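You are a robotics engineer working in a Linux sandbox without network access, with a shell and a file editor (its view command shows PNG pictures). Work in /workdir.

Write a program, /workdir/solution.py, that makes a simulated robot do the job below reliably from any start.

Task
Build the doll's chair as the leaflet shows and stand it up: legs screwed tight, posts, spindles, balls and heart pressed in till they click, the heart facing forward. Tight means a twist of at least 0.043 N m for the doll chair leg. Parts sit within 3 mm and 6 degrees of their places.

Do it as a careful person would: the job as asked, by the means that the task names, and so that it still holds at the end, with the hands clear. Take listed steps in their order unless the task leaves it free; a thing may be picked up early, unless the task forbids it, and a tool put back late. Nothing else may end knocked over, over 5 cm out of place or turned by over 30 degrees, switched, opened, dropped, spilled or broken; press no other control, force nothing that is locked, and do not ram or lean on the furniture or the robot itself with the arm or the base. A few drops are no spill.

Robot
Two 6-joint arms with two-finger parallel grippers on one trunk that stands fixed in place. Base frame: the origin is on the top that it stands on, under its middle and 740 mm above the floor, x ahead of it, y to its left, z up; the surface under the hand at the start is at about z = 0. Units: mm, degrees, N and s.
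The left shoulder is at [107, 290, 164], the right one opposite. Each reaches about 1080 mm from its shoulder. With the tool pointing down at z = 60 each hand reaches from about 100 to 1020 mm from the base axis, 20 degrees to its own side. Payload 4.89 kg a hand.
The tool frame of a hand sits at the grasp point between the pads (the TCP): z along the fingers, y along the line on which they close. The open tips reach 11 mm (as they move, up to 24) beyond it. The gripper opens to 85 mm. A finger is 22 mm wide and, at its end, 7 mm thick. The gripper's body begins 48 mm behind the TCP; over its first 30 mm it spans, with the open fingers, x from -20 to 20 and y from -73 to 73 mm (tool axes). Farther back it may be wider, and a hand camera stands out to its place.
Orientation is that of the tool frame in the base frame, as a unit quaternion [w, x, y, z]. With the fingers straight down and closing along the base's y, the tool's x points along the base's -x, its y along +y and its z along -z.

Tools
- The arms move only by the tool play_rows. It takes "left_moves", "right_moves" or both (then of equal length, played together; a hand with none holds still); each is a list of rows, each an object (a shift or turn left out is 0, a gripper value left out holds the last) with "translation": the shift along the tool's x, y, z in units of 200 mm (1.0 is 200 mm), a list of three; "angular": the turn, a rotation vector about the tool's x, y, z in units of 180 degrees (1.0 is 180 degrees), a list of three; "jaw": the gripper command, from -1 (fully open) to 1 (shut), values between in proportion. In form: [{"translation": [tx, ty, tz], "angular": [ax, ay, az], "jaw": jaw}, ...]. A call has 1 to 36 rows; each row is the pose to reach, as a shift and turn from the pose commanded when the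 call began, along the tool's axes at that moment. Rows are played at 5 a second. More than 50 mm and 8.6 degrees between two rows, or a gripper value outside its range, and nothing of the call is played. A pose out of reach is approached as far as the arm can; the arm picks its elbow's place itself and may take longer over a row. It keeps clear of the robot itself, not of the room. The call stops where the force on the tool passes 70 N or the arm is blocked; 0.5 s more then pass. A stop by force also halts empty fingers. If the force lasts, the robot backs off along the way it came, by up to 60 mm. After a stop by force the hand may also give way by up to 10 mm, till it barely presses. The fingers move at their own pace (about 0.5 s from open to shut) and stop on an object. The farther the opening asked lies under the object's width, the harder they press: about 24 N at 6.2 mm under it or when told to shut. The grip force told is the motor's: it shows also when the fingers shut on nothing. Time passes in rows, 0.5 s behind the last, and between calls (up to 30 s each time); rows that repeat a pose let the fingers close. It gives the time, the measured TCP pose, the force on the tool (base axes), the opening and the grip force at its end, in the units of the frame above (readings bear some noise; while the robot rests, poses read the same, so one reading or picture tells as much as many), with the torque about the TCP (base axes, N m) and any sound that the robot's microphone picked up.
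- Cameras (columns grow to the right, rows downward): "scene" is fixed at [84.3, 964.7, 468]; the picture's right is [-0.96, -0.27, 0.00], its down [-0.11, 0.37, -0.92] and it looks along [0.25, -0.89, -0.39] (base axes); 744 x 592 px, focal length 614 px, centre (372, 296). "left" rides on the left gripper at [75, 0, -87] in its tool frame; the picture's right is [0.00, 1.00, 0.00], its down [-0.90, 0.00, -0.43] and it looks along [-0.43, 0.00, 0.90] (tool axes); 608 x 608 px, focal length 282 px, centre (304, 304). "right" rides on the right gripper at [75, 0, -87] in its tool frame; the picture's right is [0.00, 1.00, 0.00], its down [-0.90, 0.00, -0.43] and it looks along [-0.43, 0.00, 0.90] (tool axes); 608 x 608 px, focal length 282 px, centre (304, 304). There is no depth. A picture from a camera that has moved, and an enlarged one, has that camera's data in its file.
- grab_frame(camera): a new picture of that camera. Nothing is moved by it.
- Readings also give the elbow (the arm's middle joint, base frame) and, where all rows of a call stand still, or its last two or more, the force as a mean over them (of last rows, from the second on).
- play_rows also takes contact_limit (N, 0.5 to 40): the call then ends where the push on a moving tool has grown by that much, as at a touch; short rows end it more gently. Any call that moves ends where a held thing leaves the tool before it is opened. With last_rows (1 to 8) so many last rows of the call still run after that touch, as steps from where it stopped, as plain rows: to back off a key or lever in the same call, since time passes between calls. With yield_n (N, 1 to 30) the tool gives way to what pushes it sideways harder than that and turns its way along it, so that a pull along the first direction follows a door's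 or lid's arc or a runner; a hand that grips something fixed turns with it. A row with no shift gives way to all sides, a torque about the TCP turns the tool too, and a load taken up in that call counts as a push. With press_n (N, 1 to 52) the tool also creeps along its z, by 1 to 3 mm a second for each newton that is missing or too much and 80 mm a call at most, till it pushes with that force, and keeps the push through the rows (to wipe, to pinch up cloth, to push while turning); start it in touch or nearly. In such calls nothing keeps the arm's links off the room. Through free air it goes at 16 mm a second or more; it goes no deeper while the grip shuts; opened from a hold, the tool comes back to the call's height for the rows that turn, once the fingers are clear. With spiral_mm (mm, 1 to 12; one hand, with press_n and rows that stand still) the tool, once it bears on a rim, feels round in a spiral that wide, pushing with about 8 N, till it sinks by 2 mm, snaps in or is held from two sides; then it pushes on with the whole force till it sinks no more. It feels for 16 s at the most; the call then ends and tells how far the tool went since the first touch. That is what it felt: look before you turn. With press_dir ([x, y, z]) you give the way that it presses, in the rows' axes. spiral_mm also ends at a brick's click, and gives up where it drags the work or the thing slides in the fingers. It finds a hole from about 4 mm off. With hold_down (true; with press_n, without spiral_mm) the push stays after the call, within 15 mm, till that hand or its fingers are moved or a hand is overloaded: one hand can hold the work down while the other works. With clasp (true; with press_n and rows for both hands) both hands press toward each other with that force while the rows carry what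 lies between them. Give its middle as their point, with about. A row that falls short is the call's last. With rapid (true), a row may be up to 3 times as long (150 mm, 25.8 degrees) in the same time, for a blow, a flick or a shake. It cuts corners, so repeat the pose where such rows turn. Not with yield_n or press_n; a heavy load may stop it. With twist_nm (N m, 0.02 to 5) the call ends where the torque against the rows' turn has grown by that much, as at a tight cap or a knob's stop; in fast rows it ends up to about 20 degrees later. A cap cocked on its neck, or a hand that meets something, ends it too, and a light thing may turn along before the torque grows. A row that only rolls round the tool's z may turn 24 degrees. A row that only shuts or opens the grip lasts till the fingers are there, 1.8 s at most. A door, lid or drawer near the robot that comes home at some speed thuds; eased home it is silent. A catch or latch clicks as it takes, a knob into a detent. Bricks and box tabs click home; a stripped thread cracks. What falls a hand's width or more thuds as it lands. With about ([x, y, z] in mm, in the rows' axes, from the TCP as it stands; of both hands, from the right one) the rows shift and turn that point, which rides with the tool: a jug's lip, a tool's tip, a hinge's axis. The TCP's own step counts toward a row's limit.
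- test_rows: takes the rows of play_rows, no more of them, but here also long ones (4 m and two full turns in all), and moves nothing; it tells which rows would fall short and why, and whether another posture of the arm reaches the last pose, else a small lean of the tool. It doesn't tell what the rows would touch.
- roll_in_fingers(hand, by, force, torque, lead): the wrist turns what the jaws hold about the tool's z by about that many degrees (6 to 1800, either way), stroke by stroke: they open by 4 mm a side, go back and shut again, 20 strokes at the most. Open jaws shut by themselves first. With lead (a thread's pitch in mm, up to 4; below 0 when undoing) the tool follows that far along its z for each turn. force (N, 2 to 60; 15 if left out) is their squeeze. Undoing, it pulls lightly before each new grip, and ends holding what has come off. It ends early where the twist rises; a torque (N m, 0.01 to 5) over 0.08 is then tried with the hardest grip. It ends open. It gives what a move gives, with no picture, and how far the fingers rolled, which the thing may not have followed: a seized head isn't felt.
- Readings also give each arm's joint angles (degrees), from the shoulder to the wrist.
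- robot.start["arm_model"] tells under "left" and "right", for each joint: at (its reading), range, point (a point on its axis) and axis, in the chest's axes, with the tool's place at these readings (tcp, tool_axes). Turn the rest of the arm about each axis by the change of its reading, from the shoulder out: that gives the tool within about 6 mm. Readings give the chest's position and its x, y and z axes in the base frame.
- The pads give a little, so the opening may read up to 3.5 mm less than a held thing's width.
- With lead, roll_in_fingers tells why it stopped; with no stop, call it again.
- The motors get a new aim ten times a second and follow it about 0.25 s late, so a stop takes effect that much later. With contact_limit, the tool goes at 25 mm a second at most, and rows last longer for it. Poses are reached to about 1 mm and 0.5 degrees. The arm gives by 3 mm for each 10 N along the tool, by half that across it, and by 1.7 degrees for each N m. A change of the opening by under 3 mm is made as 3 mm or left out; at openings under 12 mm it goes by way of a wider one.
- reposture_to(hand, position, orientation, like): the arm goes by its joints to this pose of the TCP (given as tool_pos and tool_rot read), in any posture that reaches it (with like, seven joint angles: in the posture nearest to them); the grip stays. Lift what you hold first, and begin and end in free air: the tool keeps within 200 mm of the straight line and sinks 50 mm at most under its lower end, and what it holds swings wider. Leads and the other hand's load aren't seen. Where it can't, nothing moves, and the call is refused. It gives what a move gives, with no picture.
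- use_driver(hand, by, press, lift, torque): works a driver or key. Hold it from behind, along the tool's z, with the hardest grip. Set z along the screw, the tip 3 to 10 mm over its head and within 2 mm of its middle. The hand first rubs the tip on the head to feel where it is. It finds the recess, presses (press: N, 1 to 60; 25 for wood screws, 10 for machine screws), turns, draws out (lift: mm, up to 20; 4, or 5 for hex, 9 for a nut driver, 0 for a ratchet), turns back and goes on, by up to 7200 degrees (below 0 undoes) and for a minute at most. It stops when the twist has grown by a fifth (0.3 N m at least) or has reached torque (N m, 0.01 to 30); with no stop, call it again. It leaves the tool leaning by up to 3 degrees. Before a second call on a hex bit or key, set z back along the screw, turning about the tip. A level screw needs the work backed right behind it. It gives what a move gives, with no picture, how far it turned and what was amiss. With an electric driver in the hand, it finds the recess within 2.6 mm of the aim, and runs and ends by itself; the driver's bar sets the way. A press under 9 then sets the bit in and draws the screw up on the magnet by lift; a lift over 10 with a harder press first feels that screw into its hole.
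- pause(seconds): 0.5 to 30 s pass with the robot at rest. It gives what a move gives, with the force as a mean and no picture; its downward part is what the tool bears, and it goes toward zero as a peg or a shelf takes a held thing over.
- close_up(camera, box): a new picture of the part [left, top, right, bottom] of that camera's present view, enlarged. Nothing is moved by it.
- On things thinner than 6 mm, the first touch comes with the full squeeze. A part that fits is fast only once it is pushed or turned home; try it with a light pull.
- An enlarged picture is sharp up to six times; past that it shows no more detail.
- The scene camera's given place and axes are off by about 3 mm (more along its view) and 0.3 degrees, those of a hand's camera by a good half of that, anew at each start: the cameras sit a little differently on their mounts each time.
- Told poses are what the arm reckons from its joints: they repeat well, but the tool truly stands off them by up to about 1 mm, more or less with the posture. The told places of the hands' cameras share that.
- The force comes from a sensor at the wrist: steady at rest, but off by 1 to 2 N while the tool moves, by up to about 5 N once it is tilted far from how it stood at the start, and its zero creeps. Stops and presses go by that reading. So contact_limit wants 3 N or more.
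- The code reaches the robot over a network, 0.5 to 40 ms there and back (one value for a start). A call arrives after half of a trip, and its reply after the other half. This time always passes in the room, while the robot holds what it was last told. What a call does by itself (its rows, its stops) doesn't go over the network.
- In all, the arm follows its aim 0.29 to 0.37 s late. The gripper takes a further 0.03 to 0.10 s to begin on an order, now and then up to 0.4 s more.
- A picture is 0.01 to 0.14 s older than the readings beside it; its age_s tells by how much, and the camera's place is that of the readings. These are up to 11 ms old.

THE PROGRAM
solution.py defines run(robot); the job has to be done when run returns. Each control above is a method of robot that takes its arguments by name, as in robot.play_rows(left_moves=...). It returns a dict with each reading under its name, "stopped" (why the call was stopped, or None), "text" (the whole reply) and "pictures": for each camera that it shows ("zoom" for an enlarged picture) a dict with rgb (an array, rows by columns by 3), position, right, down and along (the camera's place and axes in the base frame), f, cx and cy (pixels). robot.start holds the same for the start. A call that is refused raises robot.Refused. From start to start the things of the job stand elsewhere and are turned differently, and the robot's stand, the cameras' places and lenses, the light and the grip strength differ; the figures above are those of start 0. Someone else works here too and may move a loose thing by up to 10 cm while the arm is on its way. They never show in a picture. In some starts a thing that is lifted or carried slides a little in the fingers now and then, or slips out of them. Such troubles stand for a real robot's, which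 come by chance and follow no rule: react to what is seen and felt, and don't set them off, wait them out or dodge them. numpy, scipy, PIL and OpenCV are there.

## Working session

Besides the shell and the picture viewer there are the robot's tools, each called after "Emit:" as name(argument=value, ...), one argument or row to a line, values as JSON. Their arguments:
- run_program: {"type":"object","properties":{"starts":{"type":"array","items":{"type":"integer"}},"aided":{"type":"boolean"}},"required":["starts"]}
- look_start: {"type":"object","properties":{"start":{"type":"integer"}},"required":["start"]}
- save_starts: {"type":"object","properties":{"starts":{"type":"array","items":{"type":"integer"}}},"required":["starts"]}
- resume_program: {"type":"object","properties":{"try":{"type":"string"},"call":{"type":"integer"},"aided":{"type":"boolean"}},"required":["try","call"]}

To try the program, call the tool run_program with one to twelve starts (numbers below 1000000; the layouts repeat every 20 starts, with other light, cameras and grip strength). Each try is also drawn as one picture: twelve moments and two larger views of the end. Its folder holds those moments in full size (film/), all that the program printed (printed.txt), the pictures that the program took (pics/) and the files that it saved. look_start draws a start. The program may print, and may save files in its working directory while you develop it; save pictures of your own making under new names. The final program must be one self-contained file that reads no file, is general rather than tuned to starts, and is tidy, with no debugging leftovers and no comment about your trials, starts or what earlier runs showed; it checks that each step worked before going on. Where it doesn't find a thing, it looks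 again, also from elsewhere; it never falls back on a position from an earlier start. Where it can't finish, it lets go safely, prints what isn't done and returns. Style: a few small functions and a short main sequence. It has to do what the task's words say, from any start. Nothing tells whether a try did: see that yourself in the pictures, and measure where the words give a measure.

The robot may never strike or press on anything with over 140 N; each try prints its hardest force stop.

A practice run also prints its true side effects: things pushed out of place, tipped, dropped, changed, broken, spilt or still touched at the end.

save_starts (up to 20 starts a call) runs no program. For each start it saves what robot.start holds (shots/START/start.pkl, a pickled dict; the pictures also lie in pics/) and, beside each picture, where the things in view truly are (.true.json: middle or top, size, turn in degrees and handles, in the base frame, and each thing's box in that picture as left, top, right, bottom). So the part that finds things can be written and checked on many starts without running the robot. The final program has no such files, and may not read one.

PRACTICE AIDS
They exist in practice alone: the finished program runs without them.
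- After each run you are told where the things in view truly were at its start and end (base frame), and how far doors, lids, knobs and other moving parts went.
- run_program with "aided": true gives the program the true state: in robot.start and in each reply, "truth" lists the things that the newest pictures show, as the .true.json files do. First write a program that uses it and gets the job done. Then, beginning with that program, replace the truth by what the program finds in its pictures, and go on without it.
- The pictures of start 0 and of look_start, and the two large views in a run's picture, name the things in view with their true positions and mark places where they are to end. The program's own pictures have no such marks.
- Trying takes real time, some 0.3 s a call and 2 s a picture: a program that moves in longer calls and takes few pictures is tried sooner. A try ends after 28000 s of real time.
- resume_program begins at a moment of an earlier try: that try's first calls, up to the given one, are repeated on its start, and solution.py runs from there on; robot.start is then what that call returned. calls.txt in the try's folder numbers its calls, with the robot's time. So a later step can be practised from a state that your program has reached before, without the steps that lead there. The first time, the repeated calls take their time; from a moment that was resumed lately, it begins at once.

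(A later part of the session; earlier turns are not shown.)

View /workdir/dev/m.jpg

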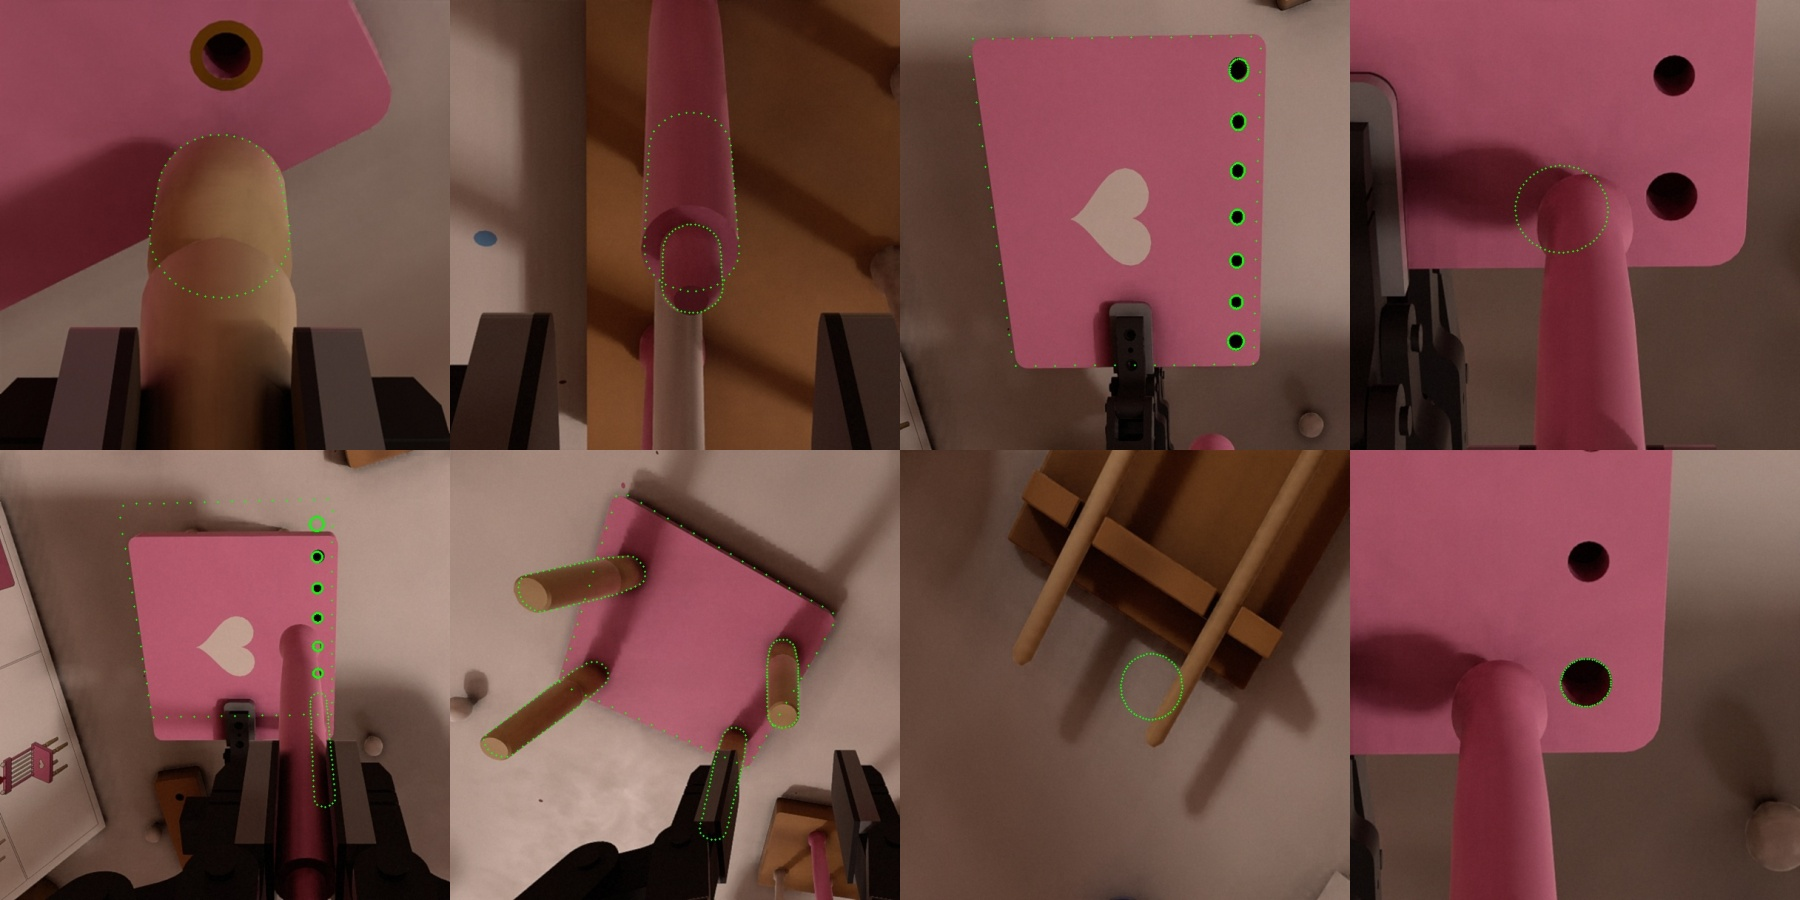

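```bash
cd /workdir && ls src dev runs | head -80 && wc -l src/* && cat src/a_*.py src/c_*.py
```

```text
dev:
__pycache__
aid1.py
core1.py
footer.py
k1.py
layouts.png
layouts.py
lib.py
lib0.py
m.jpg
m2.jpg
mk
mont.py
o1.txt
o2.txt
rep.py
t1.py
t2.py
t3.py
t4.py
t5.py
u.py

runs:
002_start1
003_start9
004_start9
005_start9
006_start9
007_start9
008_start9
009_start9
010_start9
011_start9
012_start9
013_start9
014_start9
015_start0
015_start12
015_start13
015_start15
015_start19
015_start3
015_start4
015_start5
016_start6
017_start6

src:
a_geometry.py
b_kinematics.py
c_kit.py
d_vision.py
e_arm.py
f_find.py
g_steps.py
h_main.py
   92 src/a_geometry.py
   67 src/b_kinematics.py
  106 src/c_kit.py
  150 src/d_vision.py
  246 src/e_arm.py
  147 src/f_find.py
  283 src/g_steps.py
   45 src/h_main.py
 1136 total
"""Builds the doll's chair: legs, turning it over, posts, spindles, top rail, balls and heart.

Lengths are in mm and angles in degrees. A pose is a 4 x 4 matrix in the base frame.
"""
from dataclasses import dataclass, field
from functools import cache
from itertools import accumulate, product

import cv2
import numpy as np
from numpy.linalg import inv, norm
from scipy.spatial.distance import cdist
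from scipy.spatial.transform import Rotation


class Trouble(Exception):
    """A step did not work."""


# ---------------------------------------------------------------- geometry

X, Y, Z = np.eye(3)
DOWN = np.diag([-1.0, 1.0, -1.0, 1.0])


def pose(place=(0, 0, 0), axes=np.eye(3)):
    result = np.eye(4)
    result[:3, :3], result[:3, 3] = axes, place
    return result


def turn(axis, degrees=1.0):
    return pose(axes=cv2.Rodrigues(np.radians(degrees) * np.asarray(axis, float))[0])


def flat(place, yaw=0.0):
    return pose(place) @ turn(Z, yaw)


def origin(frame):
    return frame[..., :3, 3]


def apply(frame, points):
    return np.asarray(points, float) @ frame[:3, :3].T + origin(frame)


def rotvec(frame):
    return Rotation.from_matrix(frame[:3, :3]).as_rotvec(degrees=True)


def heading(vector):
    return np.degrees(np.arctan2(vector[1], vector[0]))


def wrap(angle, period=360):
    return (angle + period / 2) % period - period / 2


def unit(vectors):
    return vectors / np.maximum(norm(vectors, axis=-1, keepdims=True), 1e-9)


def at(point, height):
    return np.array([point[0], point[1], height], float)


def lattice(xs, ys, zs=(0.0,)):
    return np.stack(np.meshgrid(xs, ys, zs, indexing="ij"), -1).reshape(-1, 3).astype(float)


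def span(reach, step):
    return step * np.arange(-int(reach / step), int(reach / step) + 1)


def capsule(start, end, radius):
    """Rows of x, y, z, radius: spheres that fill a capsule."""
    count = int(np.ceil(norm(np.subtract(end, start)) / (0.7 * radius))) + 1
    return np.linspace([*start, radius], [*end, radius], count)


def carried(frame, spheres):
    return np.c_[apply(frame, spheres[:, :3]), spheres[:, 3]]


def gap(some, others):
    """The least distance between two sets of spheres; infinite if they are far apart."""
    low, high = (some[:, :3] - some[:, 3:]).min(0) - 40, (some[:, :3] + some[:, 3:]).max(0) + 40
    others = others[np.all((others[:, :3] + others[:, 3:] > low) & (others[:, :3] - others[:, 3:] < high), axis=1)]
    return (cdist(some[:, :3], others[:, :3]) - some[:, 3:] - others[:, 3]).min(initial=np.inf)


# ---------------------------------------------------------------- the kit

TINTS = {  # log(red / green), log(blue / green)
    "white": (0.2, -0.05), "pink": (0.66, 0.22), "wood": (0.45, -0.45), "red": (1.6, 0.28), "blue": (-0.4, 0.4),
}


def lathe(*profile):
    """Points on a turned shape, from pairs of height and radius."""
    angles = np.radians(np.arange(0, 360, 10))
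    return np.vstack([np.c_[r * np.cos(angles), r * np.sin(angles), np.full(36, h)] for h, r in profile])


def bead(height, radius):
    return lathe(*((height + radius * np.sin(a), radius * np.cos(a)) for a in np.radians(span(85, 10))))


def spheres(points, radius):
    return np.c_[points, np.full(len(points), radius)]


@dataclass(eq=False)
class Kind:
    """A sort of thing. Its frame has z upward as it waits and starts at its lowest point."""

    name: str
    tint: str
    outline: np.ndarray  # points whose hull shows as its outline
    probes: np.ndarray  # points that show its tint
    bulk: np.ndarray  # spheres that fill it
    round: bool = False
    head: tuple = ()  # outlines by which to take it,
    foot: tuple = ()  # and to tell how it lies in the hand
    grip: float = 0  # height at which the pads take it,
    depth: float = 0  # and how far beyond the TCP
    width: float = 0  # thickness between the pads
    bore: float = 0  # radius of its hole
    peg: float = 0  # how far it sinks to be home,
    entry: float = 3  # and how far freely once it has found its hole
    aside: tuple = ()  # where to hold it so that the hole is in sight
    slots: tuple = ()  # kinds that stand in it, with their places


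LOBES = [apply(pose((x, 0, 30)) @ turn(X, 90), lathe((-4, 8), (4, 8))) for x in (-8, 8)]
RAIL_HOLES = lattice((-63, 63, 0), [0], [28])

LEG = Kind(
    "leg", "wood", lathe((10, 9), (25, 9.5), (48, 9.5), (110, 7)), lattice([0], [0], (50, 80, 105)),
    capsule((0, 0, 9), (0, 0, 103), 9), round=True, head=(lathe((110, 7)), lathe((75, 8.4), (110, 7))),
    foot=(lathe((10, 9), (25, 9.5)),), grip=94, width=17, bore=5.5, peg=10, aside=(14, 0))
POST = Kind(
    "post", "pink", lathe((12, 6), (130, 5.8)), lattice([0], [0], (50, 90, 125)),
    capsule((0, 0, 6), (0, 0, 136), 6), round=True, head=(lathe((100, 5.9), (130, 5.8)), lathe((130, 3.5), (139, 3.5))),
    foot=(lathe((10, 6.5), (13, 7.5)),), grip=118, width=12, bore=4.4, peg=10, aside=(0, 14))
SPINDLE = Kind(
    "spindle", "white", lathe((12, 4), (130, 3.8)), lattice([0], [0], (50, 90, 125)),
    capsule((0, 0, 4), (0, 0, 134), 4), round=True, head=(lathe((105, 3.8), (130, 3.7)), lathe((130, 2.5), (135, 2.5))),
    foot=(lathe((10, 4.5), (13, 5.5)),), grip=118, width=8, bore=3.4, peg=10, aside=(0, 14))
RAIL = Kind(
    "top rail", "pink", lattice((-76, 76), (-8, 8), (0, 28)), lattice((-48, -20, 20, 48), [0], [20]),
    spheres(lattice(span(68, 8.5), [0], (9, 20)), 9), head=(lattice((-76, 76), (-8, 8), [28]), lathe((28, 4.4)) - 63 * X),
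    foot=(lathe((28, 4.4)) - 63 * X,), grip=14, depth=13, width=16, peg=12, entry=8, aside=(0, 30))
BALL = Kind(
    "ball", "white", bead(17, 9), lattice((-9, 0, 9), (-9, 0, 9), [17]), spheres([17 * Z], 9), round=True,
    head=(bead(17, 9),), foot=(bead(17, 9),), grip=17, depth=17, width=18, bore=4.4, peg=8, aside=(9, 0))
HEART = Kind(
    "heart", "red", np.vstack(LOBES + [lathe((8, 6))]), lattice((-8, 0, 8), [0], [26]),
    spheres(lattice(span(12, 6), [0], (24, 33)), 5), head=LOBES, foot=(LOBES[0], lathe((8, 6))),
    grip=28, depth=12, width=8, bore=3.4, peg=8, aside=(9, 0))
LEG_HOLDER = Kind(
    "leg holder", "wood", lattice((-55, 55), (-55, 55), (0, 20)), lattice(span(45, 45), span(45, 45), [20]),
    spheres(lattice(span(45, 15), span(45, 15), [10]), 11),
    slots=[(LEG, place) for place in lattice((-30, 30), (-30, 30), [10])])
ROD_HOLDER = Kind(
    "spindle holder", "wood", lattice((-85, 85), (-45, 45), (0, 20)), lattice(span(76, 38), span(38, 38), [20]),
    spheres(lattice(span(75, 15), span(35, 17.5), [10]), 11),
    slots=[(POST, (-45, 25, 10)), (POST, (45, 25, 10)), (SPINDLE, (0, 25, 10))]
    + [(SPINDLE, (x, -25, 10)) for x in (-67.5, -22.5, 22.5, 67.5)])

# The seat's frame is in its middle: x along the row of holes, y to the back, z up once it stands.
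SEAT = Kind(
    "seat", "pink", lattice((-76, 76), (-68, 68), (-9, 9)), lattice((-32, 32), (-45, 35)),
    spheres(lattice(span(66, 13), span(58, 14)), 11), width=18)
OVER = turn(X, 180)
UPTURNED, STANDING = pose(9 * Z) @ OVER, pose(109 * Z)
RAIL_PLACE = np.array([0, 58, 129])
PLAN = (  # each part with its frame on the finished chair, in the leaflet's order
    [(LEG, pose(place) @ OVER) for place in lattice((-55, 55), (30, -48), [1])]
    + [(POST, pose((x, 58, -1))) for x in (63, -63)]
    + [(SPINDLE, pose((x, 58, -1))) for x in span(42, 21)]
    + [(RAIL, pose(RAIL_PLACE))]
    + [(kind, pose(RAIL_PLACE + hole - 8 * Z)) for kind, hole in zip((BALL, BALL, HEART), RAIL_HOLES)]
)


@dataclass(eq=False)
class Part:
    kind: Kind
    frame: np.ndarray
    fitted: list = field(default_factory=list)  # items of the plan that it bears

    @property
    def bulk(self):
        return np.vstack([self.kind.bulk] + [carried(socket, kind.bulk) for kind, socket in self.fitted])
```

```bash
cd /workdir && cat src/b_*.py src/d_*.py
```

```text
# ---------------------------------------------------------------- the arm's shape

UPPER_ARM, FOREARM, SIDEWAYS, WRIST, HAND = 425, 392, 134, 100, 242
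FINGERTIP = 23
JOINTS = [  # offset from the joint before, axis, and the capsules of the link that it turns
    ((0, 0, 0), Z, [((0, 0, -95), (0, 0, 20), 64)]),
    ((0, 138, 0), Y, [((0, -100, 0), (0, 20, 0), 61), ((0, 0, 0), (0, 0, 400), 51)]),
    ((0, -131, UPPER_ARM), Y, [((0, 20, 0), (0, 140, 0), 58), ((0, 0, 0), (0, 0, 390), 40)]),
    ((0, 0, FOREARM), -Y, [((0, -20, 0), (0, 120, 0), 42)]),
    ((0, 127, 0), -X, [((-10, 0, 0), (110, 0, 0), 42)]),
    ((WRIST, 0, 0), Y, [((0, -20, 0), (0, 145, 0), 42)]),
]
LINKS = [np.vstack([capsule(*shape) for shape in shapes]) for _, _, shapes in JOINTS]
TOOL = pose((0, HAND, 0), np.c_[-X, Z, Y])


@cache
def hand_spheres(opening):
    """The camera and the fingers, in the tool frame."""
    shapes = [capsule((30, 0, -108), (60, 0, -108), 18), [(82, 0, -99, 33)]]
    for side in (-1, 1):
        pad = side * (opening / 2 + 4)
        shapes.append(capsule((0, side * 50, -66), (0, pad + side * 14, -32), 21))
        shapes += [capsule((x, pad, -14), (x, pad, FINGERTIP - 5), 5) for x in (-7, 0, 7)]
    return np.vstack(shapes)


class Chain:
    """Kinematics of one arm; the left one is the mirror image of the right one."""

    TURNING = [0, 1, 3, 4, 5, 6]

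    def __init__(self, model, chest):
        self.mirror = np.diag([1, np.sign(model["axis"][0][2]), 1, 1])
        self.base = pose(np.add(model["point"][0], chest)) @ self.mirror
        self.low, self.high = np.array(model["range"])[self.TURNING].T

    def frames(self, angles):
        frames = [self.base]
        for (offset, axis, _), angle in zip(JOINTS, angles):
            frames.append(frames[-1] @ pose(offset) @ turn(axis, angle))
        return frames[1:] + [frames[-1] @ TOOL @ self.mirror]

    def tool(self, angles):
        return self.frames(angles)[-1]

    def solve(self, tool):
        """Joint angles for a tool pose, clear of limits and singular postures, or None."""
        local = inv(self.base) @ tool @ self.mirror
        wrist = apply(local, -HAND * Z)
        if norm(wrist[:2]) < SIDEWAYS + 15:
            return None
        ahead = np.sqrt(wrist[:2] @ wrist[:2] - SIDEWAYS**2)
        pan = wrap(heading(wrist) - heading((ahead, SIDEWAYS)))
        rest = Rotation.from_matrix((turn(Z, -pan) @ local @ DOWN)[:3, :3])
        pitch, lean, roll = rest.as_euler("YXZ", degrees=True)
        reach = np.array([ahead, 0, wrist[2]]) - apply(turn(Y, pitch), WRIST * X)
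        cosine = (reach @ reach - UPPER_ARM**2 - FOREARM**2) / (2 * UPPER_ARM * FOREARM)
        if abs(cosine) > 0.975 or abs(lean) > 76:
            return None
        elbow = np.degrees(np.arccos(cosine))
        inner = heading((UPPER_ARM + FOREARM * cosine, FOREARM * np.sqrt(1 - cosine**2)))
        lift = heading(reach[[2, 0]]) - inner
        angles = np.array([pan, lift, elbow, lift + elbow - pitch, 90 - lean, -roll])
        return angles if np.all((angles > self.low + 3) & (angles < self.high - 3)) else None


# ---------------------------------------------------------------- seeing

TABLE = ((60, 660), (-420, 760))  # the x and y within which things are looked for


class Picture:
    def __init__(self, shot, correction):
        self.told = pose(shot["position"], np.c_[shot["right"], shot["down"], shot["along"]])
        self.camera = self.told @ correction
        self.focal, self.centre = shot["f"], np.array([shot["cx"], shot["cy"]]) - 0.5
        self.rgb = np.ascontiguousarray(shot["rgb"], np.uint8)
        self.light = np.log(self.rgb.astype(np.float32) + 8)
        smooth = cv2.GaussianBlur(self.light, (0, 0), 1)
        chroma = smooth[..., [0, 2]] - smooth[..., [1]]
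        tints = cdist(chroma.reshape(-1, 2), list(TINTS.values())).argmin(1).reshape(chroma.shape[:2])
        self.tints = np.where(smooth.max(-1) > 3.6, tints, -1)
        self.edge_maps = {}

    def project(self, points):
        local = apply(inv(self.camera), points)
        return self.centre + self.focal * local[..., :2] / np.maximum(local[..., 2:], 1)

    def rays(self, pixels):
        return np.c_[(pixels - self.centre) / self.focal, np.ones(len(pixels))] @ self.camera[:3, :3].T

    def shows(self, points):
        pixels = self.project(points)
        return np.all((pixels > 3) & (pixels < np.array(self.rgb.shape[1::-1]) - 4), axis=-1)

    def sample(self, image, points):
        pixels = np.rint(self.project(points)).clip(0, np.array(image.shape[1::-1]) - 1).astype(int)
        return image[pixels[..., 1], pixels[..., 0]]

    def tinted(self, tint, points):
        return self.sample(self.tints, points) == list(TINTS).index(tint)

    def edges(self, blur):
        """Edges as complex numbers of twice their angle, near 1 in size whatever their contrast."""
        level = int(np.clip(np.round(np.log2(blur)), 0, 4))
        if level not in self.edge_maps:
            smooth = cv2.GaussianBlur(self.light, (0, 0), 2**level)
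            down, right = np.gradient(smooth * 2**level, axis=(0, 1))
            power = cv2.dilate((right**2 + down**2).sum(-1), np.ones((2 * 2**level + 1,) * 2))
            self.edge_maps[level] = np.pad((((right + 1j * down) ** 2).sum(-1) / (power + 0.02**2))[1:-1, 1:-1], 1)
        return self.edge_maps[level]

    def rim(self, cloud, count):
        """Points spread along a shape's outline, and the edges to expect at them."""
        pixels = self.project(cloud)
        loop = cv2.convexHull(pixels.astype(np.float32), returnPoints=False).ravel()
        loop = np.r_[loop, loop[0]]
        sides = np.diff(pixels[loop], axis=0) @ [1, 1j]
        run = np.r_[0, np.cumsum(abs(sides))]
        side, share = np.divmod(np.interp((np.arange(count) + 0.5) * run[-1] / count, run, range(len(run))), 1)
        side = side.astype(int)
        points = cloud[loop[side]] + (cloud[loop[side + 1]] - cloud[loop[side]]) * share[:, None]
        return points, -np.exp(2j * np.angle(sides[side]))

    def match(self, outline, frames, slack, count=48):
        """How well the outline shows, up to 1, at each of some neighbouring frames."""
        middle = frames[len(frames) // 2]
        points, expected = self.rim(apply(middle, outline), count)
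        edges = self.edges(slack * self.focal / norm(points.mean(0) - origin(self.camera)))
        return (self.sample(edges, spread(frames, apply(inv(middle), points))) / expected).real.mean(-1)


def spread(frames, points):
    return points @ frames[:, :3, :3].transpose(0, 2, 1) + origin(frames)[:, None]


def motions(steps):
    """Poses from rows of a shift and a rotation vector."""
    frames = np.tile(np.eye(4), (len(steps), 1, 1))
    frames[:, :3, 3], frames[:, :3, :3] = steps[:, :3], Rotation.from_rotvec(steps[:, 3:], degrees=True).as_matrix()
    return frames


def refine(picture, outlines, frame, reach):
    """The frame at which the outlines show best, and how well. reach: three shifts and three turns."""
    reach, slack = np.array(reach, float), max(reach[:3]) / 10
    steps = np.array(list(product(*(np.linspace(-r, r, 13) if r else [0] for r in reach))))
    while True:
        frames = frame @ motions(steps)
        scores = np.mean([picture.match(outline, frames, slack, 72) for outline in outlines], axis=0)
        frame = frames[scores.argmax()]
        if slack < 0.06:
            return frame, scores.max()
        steps, slack = steps / 4, slack / 4


def rate(pictures, kind, frames, slack=1.5):
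    """How well several pictures agree that a thing is at each of some neighbouring frames."""
    probes = spread(frames, kind.probes)
    shown = np.array([picture.shows(probes).all(-1) for picture in pictures])
    weights = shown * np.array([picture.tinted(kind.tint, probes).mean(-1) for picture in pictures])
    likely = weights.sum(0) > 0.55 * shown.sum(0)
    total = np.zeros(len(frames))
    for picture, weight in zip(pictures, weights[:, likely]):
        if weight.any():
            total[likely] += weight * picture.match(kind.outline, frames[likely], slack)
    return total / (shown.sum(0) + 0.5)


def scan(pictures, kind, attitude, count):
    """The likeliest frames on the table for a thing that lies in the given attitude, best first."""
    size = np.ptp(apply(attitude, kind.outline)[:, :2], axis=0).max()
    step, tile = (4, 120) if np.ptp(kind.outline[:, 1]) > 50 else (2, 60)
    middle = kind.probes.mean(0)
    cells = lattice(*(np.arange(*limits, step) for limits in TABLE), [apply(attitude, middle)[2]])
    shown = np.array([picture.shows(cells) for picture in pictures])
    votes = shown & np.array([picture.tinted(kind.tint, cells) for picture in pictures])
    cells = cells[votes.sum(0) > 0.3 * shown.sum(0)]
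    tiles = (cells[:, :2] // tile) @ [1000, 1]
    yaws = [0] if kind.round and attitude[2, 2] > 0.9 else np.arange(0, 180, 150 * step / size)
    found = []
    for number in np.unique(tiles):
        here = cells[tiles == number]
        seeing = [picture for picture in pictures if picture.shows(here).any()]
        for yaw in yaws:
            frames = np.tile(turn(Z, yaw) @ attitude, (len(here), 1, 1))
            frames[:, :3, 3] += here - apply(frames[0], middle)
            ratings = rate(seeing, kind, frames, 0.75 * step)
            found += [(ratings[i], frames[i]) for i in np.flatnonzero(ratings > 0.12)]
    best = []
    for _, frame in sorted(found, key=lambda item: -item[0]):
        if len(best) < count and all(norm(apply(frame - other, middle)) > max(size / 3, 18) for other in best):
            best.append(frame)
    return best


def raised_points(first, second):
    """Points above the table, from the corners that two neighbouring pictures share."""
    greys = [cv2.cvtColor(picture.rgb, cv2.COLOR_RGB2GRAY) for picture in (first, second)]
    corners = cv2.goodFeaturesToTrack(greys[0], 1000, 0.003, 6)
    if corners is None:
        return np.empty((0, 3))
    corners, eye = corners[:, 0], origin(first.camera)
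    rays = first.rays(corners)
    guess = second.project(eye + rays * (60 - eye[2]) / rays[:, 2:]).astype(np.float32)
    options = dict(winSize=(13, 13), maxLevel=3, flags=cv2.OPTFLOW_USE_INITIAL_FLOW)
    there = cv2.calcOpticalFlowPyrLK(*greys, corners, guess.copy(), **options)[0]
    back = cv2.calcOpticalFlowPyrLK(*greys[::-1], there, there + corners - guess, **options)[0]
    others = second.rays(there)
    normals = np.cross(others, np.cross(rays, others))
    points = eye + rays * (normals @ (origin(second.camera) - eye) / (np.sum(normals * rays, 1) + 1e-12))[:, None]
    sound = (norm(back - corners, axis=1) < 0.5) & (norm(second.project(points) - there, axis=1) < 1.5)
    points = points[sound & second.shows(points) & (points[:, 2] > 12) & (points[:, 2] < 300)]
    return points[(cdist(points, points) < 25).sum(1) > 3]
```

```bash
cd /workdir && cat src/e_*.py src/f_*.py
```

```text
# ---------------------------------------------------------------- moving

PARKED = np.array([65, -42, 92, 50, 90, 0.0])
ELBOW_ROOM = 28  # what the robot keeps between its own parts
MAST = np.vstack([capsule((0, 0, 30), (0, 0, 70), 55), capsule((-8, 0, 105), (-160, 0, 830), 24)])
NOTHING = np.empty((0, 4))


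def glide(start, end, step=45, swing=8):
    """Poses along a straight way."""
    twist, shift = rotvec(inv(start) @ end), origin(end) - origin(start)
    count = int(np.ceil(max(1, norm(shift) / step, norm(twist) / swing)))
    return [pose(shift * share) @ start @ turn(twist, share) for share in np.arange(1, count + 1) / count]


class Arm:
    def __init__(self, shop, name):
        self.shop, self.name = shop, name
        self.chain = Chain(shop.state["arm_model"][name], shop.state["chest position"])
        self.aim = self.tool
        self.correction = np.eye(4)  # of the camera's told place
        self.lens = Picture(shop.robot.grab_frame(camera=name)["pictures"][name], self.correction)
        self.lens.camera = inv(self.tool) @ self.lens.camera
        self.load = self.hold = self.source = None  # the part in hand, its frame in the tool's, where it was taken

    def read(self, key):
        return np.array(self.shop.state[f"{self.name}_{key}"], float)

    @property
    def tool(self):
        return pose(self.read("tool_pos"), Rotation.from_quat(np.roll(self.read("tool_rot"), -1)).as_matrix())

    @property
    def here(self):
        return pose(origin(self.tool), self.aim[:3, :3])

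    @property
    def angles(self):
        return self.read("joint angles")[Chain.TURNING]

    @property
    def opening(self):
        return float(self.read("grip_width"))

    # -- pictures

    def zoom(self, box):
        return Picture(self.shop.robot.close_up(camera=self.name, box=box)["pictures"]["zoom"], self.correction)

    def look(self, point, radius):
        """An enlarged picture of what lies round a point."""
        local, size = apply(inv(self.tool), point), self.lens.rgb.shape[0]
        half = int(np.clip(radius * self.lens.focal / apply(inv(self.lens.camera), local)[2], 50, size // 2))
        column, row = self.lens.project(local).clip(half, size - half).astype(int).tolist()
        return self.zoom([column - half, row - half, column + half, row + half])

    # -- plain moves

    def rows(self, poses, start):
        steps = [inv(start) @ target for target in poses]
        return [{"translation": (origin(s) / 200).tolist(), "angular": (rotvec(s) / 180).tolist()} for s in steps]

    def play(self, poses, opening=None, **options):
        """Go through the poses; true if a limit among the options ended that early."""
        start = self.here
        for first in range(0, len(poses), 36):
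            rows = self.rows(poses[first:first + 36], start)
            if opening is not None:
                rows[0]["jaw"] = 1 - 2 * opening / 85
            reply = self.shop.call("play_rows", **{f"{self.name}_moves": rows}, **options)
            start = self.aim = poses[first:first + 36][-1]
            stopped = reply["stopped"] or ("out of reach" in reply["text"] and "out of reach")
            if stopped:
                rolled = self.aim @ turn(Z, heading((inv(self.aim) @ self.tool)[:, 0]))
                if norm(rotvec(inv(self.aim) @ self.tool)) > 1:
                    self.aim = rolled if norm(rotvec(inv(rolled) @ self.tool)) < 1.5 else self.tool
                break
        self.check_load()
        if stopped and not {"contact_limit", "twist_nm"} & set(options):
            raise Trouble(f"the {self.name} arm was stopped: {stopped}")
        return bool(stopped)

    def move(self, target, step=45, rest=1, **options):
        return self.play(glide(self.here, target, step) + [target] * rest, **options)

    def shift(self, by, **options):
        return self.move(pose(by) @ self.here, **options)

    def settle(self, target):
        """Go to a pose as exactly as the arm can."""
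        for _ in range(3):
            self.move(target, rest=2)
            if np.abs(origin(target - self.tool)).max() < 0.7:
                break

    def touch(self, depth):
        """Go down gently; true if something was met."""
        return self.shift(-depth * Z, step=2, rest=0, contact_limit=3)

    def press(self, force):
        self.play([self.here] * 4, press_n=force, press_dir=(-self.aim[2, :3]).tolist())

    def roll(self, degrees, step=22, **options):
        shares = np.linspace(0, 1, int(abs(degrees) / step) + 2)[1:]
        return self.play([self.here @ turn(Z, degrees * share) for share in [*shares, 1]], **options)

    # -- holding

    def grasp(self, part, width):
        self.play([self.here], opening=0)
        if abs(self.opening - width) > 4.5:
            self.play([self.here], opening=width + 16)
            raise Trouble(f"the fingers missed the {part.kind.name}")
        self.load, self.hold, self.source = part, inv(self.tool) @ part.frame, part.frame

    def check_load(self):
        if self.load:
            part, self.load.frame = self.load, self.tool @ self.hold
            if self.opening < part.kind.width / 2:
                self.load = None
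                raise Trouble(f"the {part.kind.name} slipped out of the fingers")

    def release(self, by=10):
        self.load = None
        self.play([self.here], opening=min(self.opening + by, 85))

    # -- moves that keep clear of things

    def links(self, angles, opening, load=NOTHING):
        shapes = LINKS + [np.vstack([hand_spheres(round(opening)), load])]
        return [carried(frame, shape) for frame, shape in zip(self.chain.frames(angles), shapes)]

    def bulk(self, angles):
        """The space that the other arm must leave to this one."""
        return np.vstack(self.links(angles, 50)) + [0, 0, 0, ELBOW_ROOM]

    def room(self, angles, obstacles, opening, load=NOTHING, margin=0):
        """The least clearance of the arm in a posture."""
        if angles is None:
            return -np.inf
        links = self.links(angles, opening, load)
        outer, hand = np.vstack(links[2:]), np.vstack(links[5:])
        own = min(gap(hand, np.vstack(links[:2])), gap(links[6], links[2])) - ELBOW_ROOM
        table = np.min(outer[:, 2] - outer[:, 3])
        return min(own, gap(links[1], obstacles), min(gap(outer, obstacles), table) - margin)

    def reaches(self, target):
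        """The robot's own word on a pose near the present one."""
        rows = self.rows([target], self.here)
        return "fall short" not in self.shop.robot.test_rows(**{f"{self.name}_moves": rows})["text"]

    def sweep(self, start, end):
        """Postures between two others, a row apart."""
        tools = [self.chain.tool(angles) for angles in np.linspace(start, end, 9)]
        pace = max(max(norm(origin(b - a)) / 44, norm(rotvec(inv(a) @ b)) / 7.7) for a, b in zip(tools, tools[1:]))
        return list(np.linspace(start, end, int(8 * pace) + 2))

    def route(self, goal, opening):
        """Postures that lead to another: straight up as far as needed, across, and straight down."""
        obstacles = self.shop.obstacles(self)
        load = carried(self.hold, self.load.bulk) if self.load else NOTHING

        def room(angles, margin=0):
            return self.room(angles, obstacles, opening, load, margin)

        def ladder(angles):
            least, tool, rungs = min(room(angles) - 3, 0), self.chain.tool(angles), [angles]
            while len(rungs) < 10 and room(above := self.chain.solve(pose(40 * len(rungs) * Z) @ tool)) > least:
                rungs.append(above)
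            return [rungs[:count] for count in range(1, len(rungs) + 1) if room(rungs[count - 1], 18) > 0]

        ends = sorted(product(ladder(self.angles), ladder(goal)), key=lambda pair: len(pair[0]) + len(pair[1]))
        detours = [[]] + [[np.r_[pan, -25, 85, 60, 90, goal[5]]] for pan in (goal[0], self.angles[0], 20)]
        for detour, (up, down) in product(detours, ends):
            corners = [up[-1], *detour, down[-1]]
            across = [angles for pair in zip(corners, corners[1:]) for angles in self.sweep(*pair)]
            if all(room(angles, 18) > 0 for angles in across):
                return (up + across + down[::-1])[1:]
        raise Trouble(f"the {self.name} arm has no free way")

    def travel(self, target, opening=None):
        goal = self.chain.solve(target)
        if goal is None:
            raise Trouble(f"the {self.name} arm cannot reach {origin(target).round()}")
        postures = self.route(goal, opening or self.opening)
        self.play([self.chain.tool(angles) for angles in postures] + [target], opening)

    def park(self):
        if np.abs(self.angles - PARKED)[:5].max() > 3:
            self.travel(self.chain.tool(np.r_[PARKED[:5], np.clip(self.angles[5] + 40, -150, 150)]))

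    def unfold(self):
        """Bring an arm that reaches backward over its shoulder into the forward posture."""
        frames = self.chain.frames(self.angles)
        if apply(inv(frames[0]), origin(frames[5]))[0] < 70:
            for angles in np.linspace(self.angles, np.r_[self.angles[0], PARKED[1:5], self.angles[5]], 4)[1:]:
                tool = self.chain.tool(angles)
                turned = np.roll(Rotation.from_matrix(tool[:3, :3]).as_quat(), 1)
                self.shop.call("reposture_to", hand=self.name, position=origin(tool).tolist(),
                               orientation=turned.tolist(), like=np.insert(angles, 2, 0).tolist())
            self.aim = tool


class Shop:
    """The robot and what it knows of the table."""

    def __init__(self, robot):
        self.robot, self.state = robot, robot.start
        self.arms = self.left, self.right = Arm(self, "left"), Arm(self, "right")
        self.seat = Part(SEAT, None)
        self.parts = []
        self.clutter = NOTHING
        self.steadying = None  # the arm that holds the standing chair
        self.clicks = 0

    def call(self, control, **arguments):
        self.state = getattr(self.robot, control)(**arguments)
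        self.clicks += any(sound in self.state["text"].partition("heard")[2] for sound in ("snap", "click"))
        return self.state

    @property
    def to_do(self):
        return PLAN[len(self.seat.fitted):]

    def other(self, arm):
        return self.right if arm is self.left else self.left

    def busy(self, arm):
        return arm is self.steadying or arm.load is self.seat

    def use(self, arm):
        """Get the other arm out of this one's way."""
        if not self.busy(self.other(arm)):
            self.other(arm).park()
        return arm

    def things(self, *but):
        return np.vstack([MAST, self.clutter] + [carried(p.frame, p.bulk) for p in self.parts if p not in but])

    def obstacles(self, arm, *but, planned=False):
        """What an arm must keep clear of; when planning ahead, the other one counts as parked unless it is busy."""
        other = self.other(arm)
        angles = PARKED if planned and not self.busy(other) else other.angles
        return np.vstack([self.things(arm.load, *but), other.bulk(angles)])


# ---------------------------------------------------------------- finding the parts

LOOKOUTS = (  # rounds of places for the hands to look from
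    {"right": [(375, -215), (450, -40)], "left": [(375, 215), (480, 225)]},
    {"left": [(420, 470), (300, 620)], "right": [(300, 60), (400, -380)]},
    {"left": [(330, 80), (560, 420)], "right": [(320, -100), (560, -200)]},
)
HALVES = ([0, 0, 338, 338], [270, 0, 608, 338])  # the parts of a hand's picture that the fingers leave free


def view_from_above(shop, arm, point, distance):
    """Bring a hand's camera over a point, with the least turning."""
    obstacles, views = shop.obstacles(arm, planned=True), []
    for offset, yaw in product((50, 75 + distance / 3), range(0, 360, 30)):
        tool = flat(point, yaw) @ DOWN @ pose((-offset, 0, -distance))
        angles = arm.chain.solve(tool)
        if arm.room(angles, obstacles, arm.opening, margin=20) > 0:
            views.append((offset + np.abs(angles - arm.angles).sum(), tool))
    if not views:
        raise Trouble(f"the {arm.name} hand cannot look at {point.round()}")
    shop.use(arm).travel(min(views, key=lambda view: view[0])[1])


def sight(arm, kind, frame, outlines, reach):
    """A thing's exact frame from an enlarged picture, or None if it does not show there."""
    points = apply(frame, np.vstack(outlines))
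    middle = (points.min(0) + points.max(0)) / 2
    picture = arm.look(middle, norm(points - middle, axis=1).max() + max(reach[:3]))
    frame, score = refine(picture, outlines, frame, reach)
    probes = apply(frame, kind.probes)
    tinted = picture.tinted(kind.tint, probes[picture.shows(probes)])
    return frame if score > 0.3 and tinted.sum() >= len(tinted) / 2 else None


def find_holder(shop, pictures, kind):
    """A holder and the parts that stand in it."""
    options = []
    for frame, yaw in product(scan(pictures, kind, pose(), 4), (0, 180)):
        parts = [Part(inside, frame @ turn(Z, yaw) @ pose(place)) for inside, place in kind.slots]
        near = motions(np.c_[lattice(span(4, 2), span(4, 2)), np.zeros((25, 3))])
        ratings = np.array([rate(pictures, part.kind, part.frame @ near).max() for part in parts])
        standing = [part for part, rating in zip(parts, ratings) if rating > 0.12]
        options.append((ratings.mean() * rate(pictures, kind, frame[None], 3)[0], [Part(kind, frame)] + standing))
    return max(options, key=lambda option: option[0], default=(0, []))[1]


def find_seat(shop, pictures):
    """The seat; its outline is the same both ways round, its holes and parts are not."""
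    standing = shop.seat.frame is not None and shop.seat.frame[2, 2] > 0
    for frame in scan(pictures, SEAT, STANDING if standing else UPTURNED, 1):
        picture = min(pictures, key=lambda p: norm(p.project(origin(frame)) - p.rgb.shape[0] / 2))
        fits = [refine(picture, landmarks(shop, standing), frame @ turn(Z, yaw), (6, 6, 0, 0, 0, 4)) for yaw in (0, 180)]
        shop.seat.frame = max(fits, key=lambda fit: fit[1])[0]
        return [shop.seat]
    return []


def find_loose(shop, pictures, kind):
    """The parts of a kind that stand on the table, each confirmed by a closer look."""
    wanted, parts = sum(kind is item[0] for item in shop.to_do), []
    for frame in scan(pictures, kind, pose(), wanted + 3) if wanted else []:
        if len(parts) < wanted:
            arm = shop.left if origin(frame)[1] > -100 and not shop.busy(shop.left) else shop.right
            view_from_above(shop, arm, origin(frame), 330)
            frame = sight(arm, kind, frame, [kind.outline], (8, 8, 0, 0, 0, 0 if kind.round else 12))
            parts += [] if frame is None else [Part(kind, frame)]
    return parts


def missing(shop):
    needed = [SEAT] + [kind for kind, _ in shop.to_do]
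    return {kind for kind in needed if needed.count(kind) > sum(part.kind is kind for part in shop.parts)}


def look_round(shop, lookouts):
    """Pictures of the table from some places, and points on whatever stands on it."""
    pictures, points = [], [np.empty((0, 3))]
    for name, places in lookouts.items():
        arm = getattr(shop, name)
        for place in places if not shop.busy(arm) else []:
            try:
                shop.use(arm).travel(pose(at(place, 430)) @ DOWN)
            except Trouble:
                continue
            pictures += [arm.zoom(box) for box in HALVES]
            if place == places[-1]:
                arm.shift(-np.sign(place[1]) * 45 * Y, rest=2)
                points += [raised_points(first, arm.zoom(box)) for first, box in zip(pictures[-2:], HALVES)]
    return pictures, np.vstack(points)


def survey(shop):
    """Find all that is still needed, looking from more and more places."""
    held = [arm.load for arm in shop.arms if arm.load] + [shop.seat] * bool(shop.steadying)
    pictures, points = [], np.empty((0, 3))
    for lookouts in LOOKOUTS:
        more_pictures, more_points = look_round(shop, lookouts)
        pictures, points = pictures + more_pictures, np.vstack([points, more_points])
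        shop.parts = held + find_holder(shop, pictures, LEG_HOLDER) + find_holder(shop, pictures, ROD_HOLDER)
        shop.parts += [] if shop.seat in held else find_seat(shop, pictures)
        for kind in (RAIL, BALL, HEART):
            shop.parts += find_loose(shop, pictures, kind)
        known = np.vstack([carried(part.frame, part.bulk) for part in shop.parts]
                          + [spheres([origin(arm.chain.base) for arm in shop.arms], 220)])
        shop.clutter = spheres(points[(cdist(points, known[:, :3]) - known[:, 3]).min(1) > 25], 5)
        if not missing(shop):
            return
    raise Trouble("not found: " + ", ".join(kind.name for kind in missing(shop)))


def hole(kind, socket):
    return apply(socket, lathe((kind.peg, kind.bore)))


def landmarks(shop, standing):
    """Outlines that show from above on the chair as far as it is built, in the seat's frame."""
    kinds = (LEG,) if not standing else (RAIL, BALL, HEART) if len(shop.to_do) < 4 else (POST, SPINDLE)
    return ([SEAT.outline] * 2 + [hole(kind, socket) for kind, socket in shop.to_do if kind in kinds]
            + [apply(socket, kind.outline) for kind, socket in shop.seat.fitted if kind in kinds])


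def sight_chair(shop, arm, outlines=None, reach=(18, 18, 0, 0, 0, 9)):
    frame = sight(arm, SEAT, shop.seat.frame, outlines or landmarks(shop, shop.seat.frame[2, 2] > 0), reach)
    if frame is None:
        raise Trouble("the chair is not where it was")
    shop.seat.frame = frame


def calibrate(shop, arm):
    """Find how a hand's camera sits on its mount, by looking at one hole from several sides."""
    ring = min((hole(*item) for item in shop.to_do if item[0] is LEG),
               key=lambda points: norm(apply(shop.seat.frame, points[0]) - origin(arm.chain.base)))
    tools, places = [], []
    for roll in sorted((-120, 0, 120), reverse=bool(arm.angles[5] > 0)):
        angles = arm.chain.solve(pose(apply(shop.seat.frame, ring.mean(0)) + 150 * Z) @ DOWN)
        if angles is None:
            raise Trouble(f"the {arm.name} hand does not reach the seat")
        shop.use(arm).travel(arm.chain.tool(np.r_[angles[:5], roll]), opening=30)
        sight_chair(shop, arm, [ring], (8, 8, 0, 0, 0, 0))
        tools.append(np.c_[np.eye(2), -arm.tool[:2, :2]])
        places.append(apply(shop.seat.frame, ring.mean(0))[:2])
    solution, misfit = np.linalg.lstsq(np.vstack(tools), np.ravel(places), rcond=None)[:2]
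    if misfit.sum() > 2:
        raise Trouble("the seat moved while it was looked at")
    arm.correction = arm.correction @ pose(np.r_[solution[2:], 0] @ arm.lens.camera[:3, :3])
```

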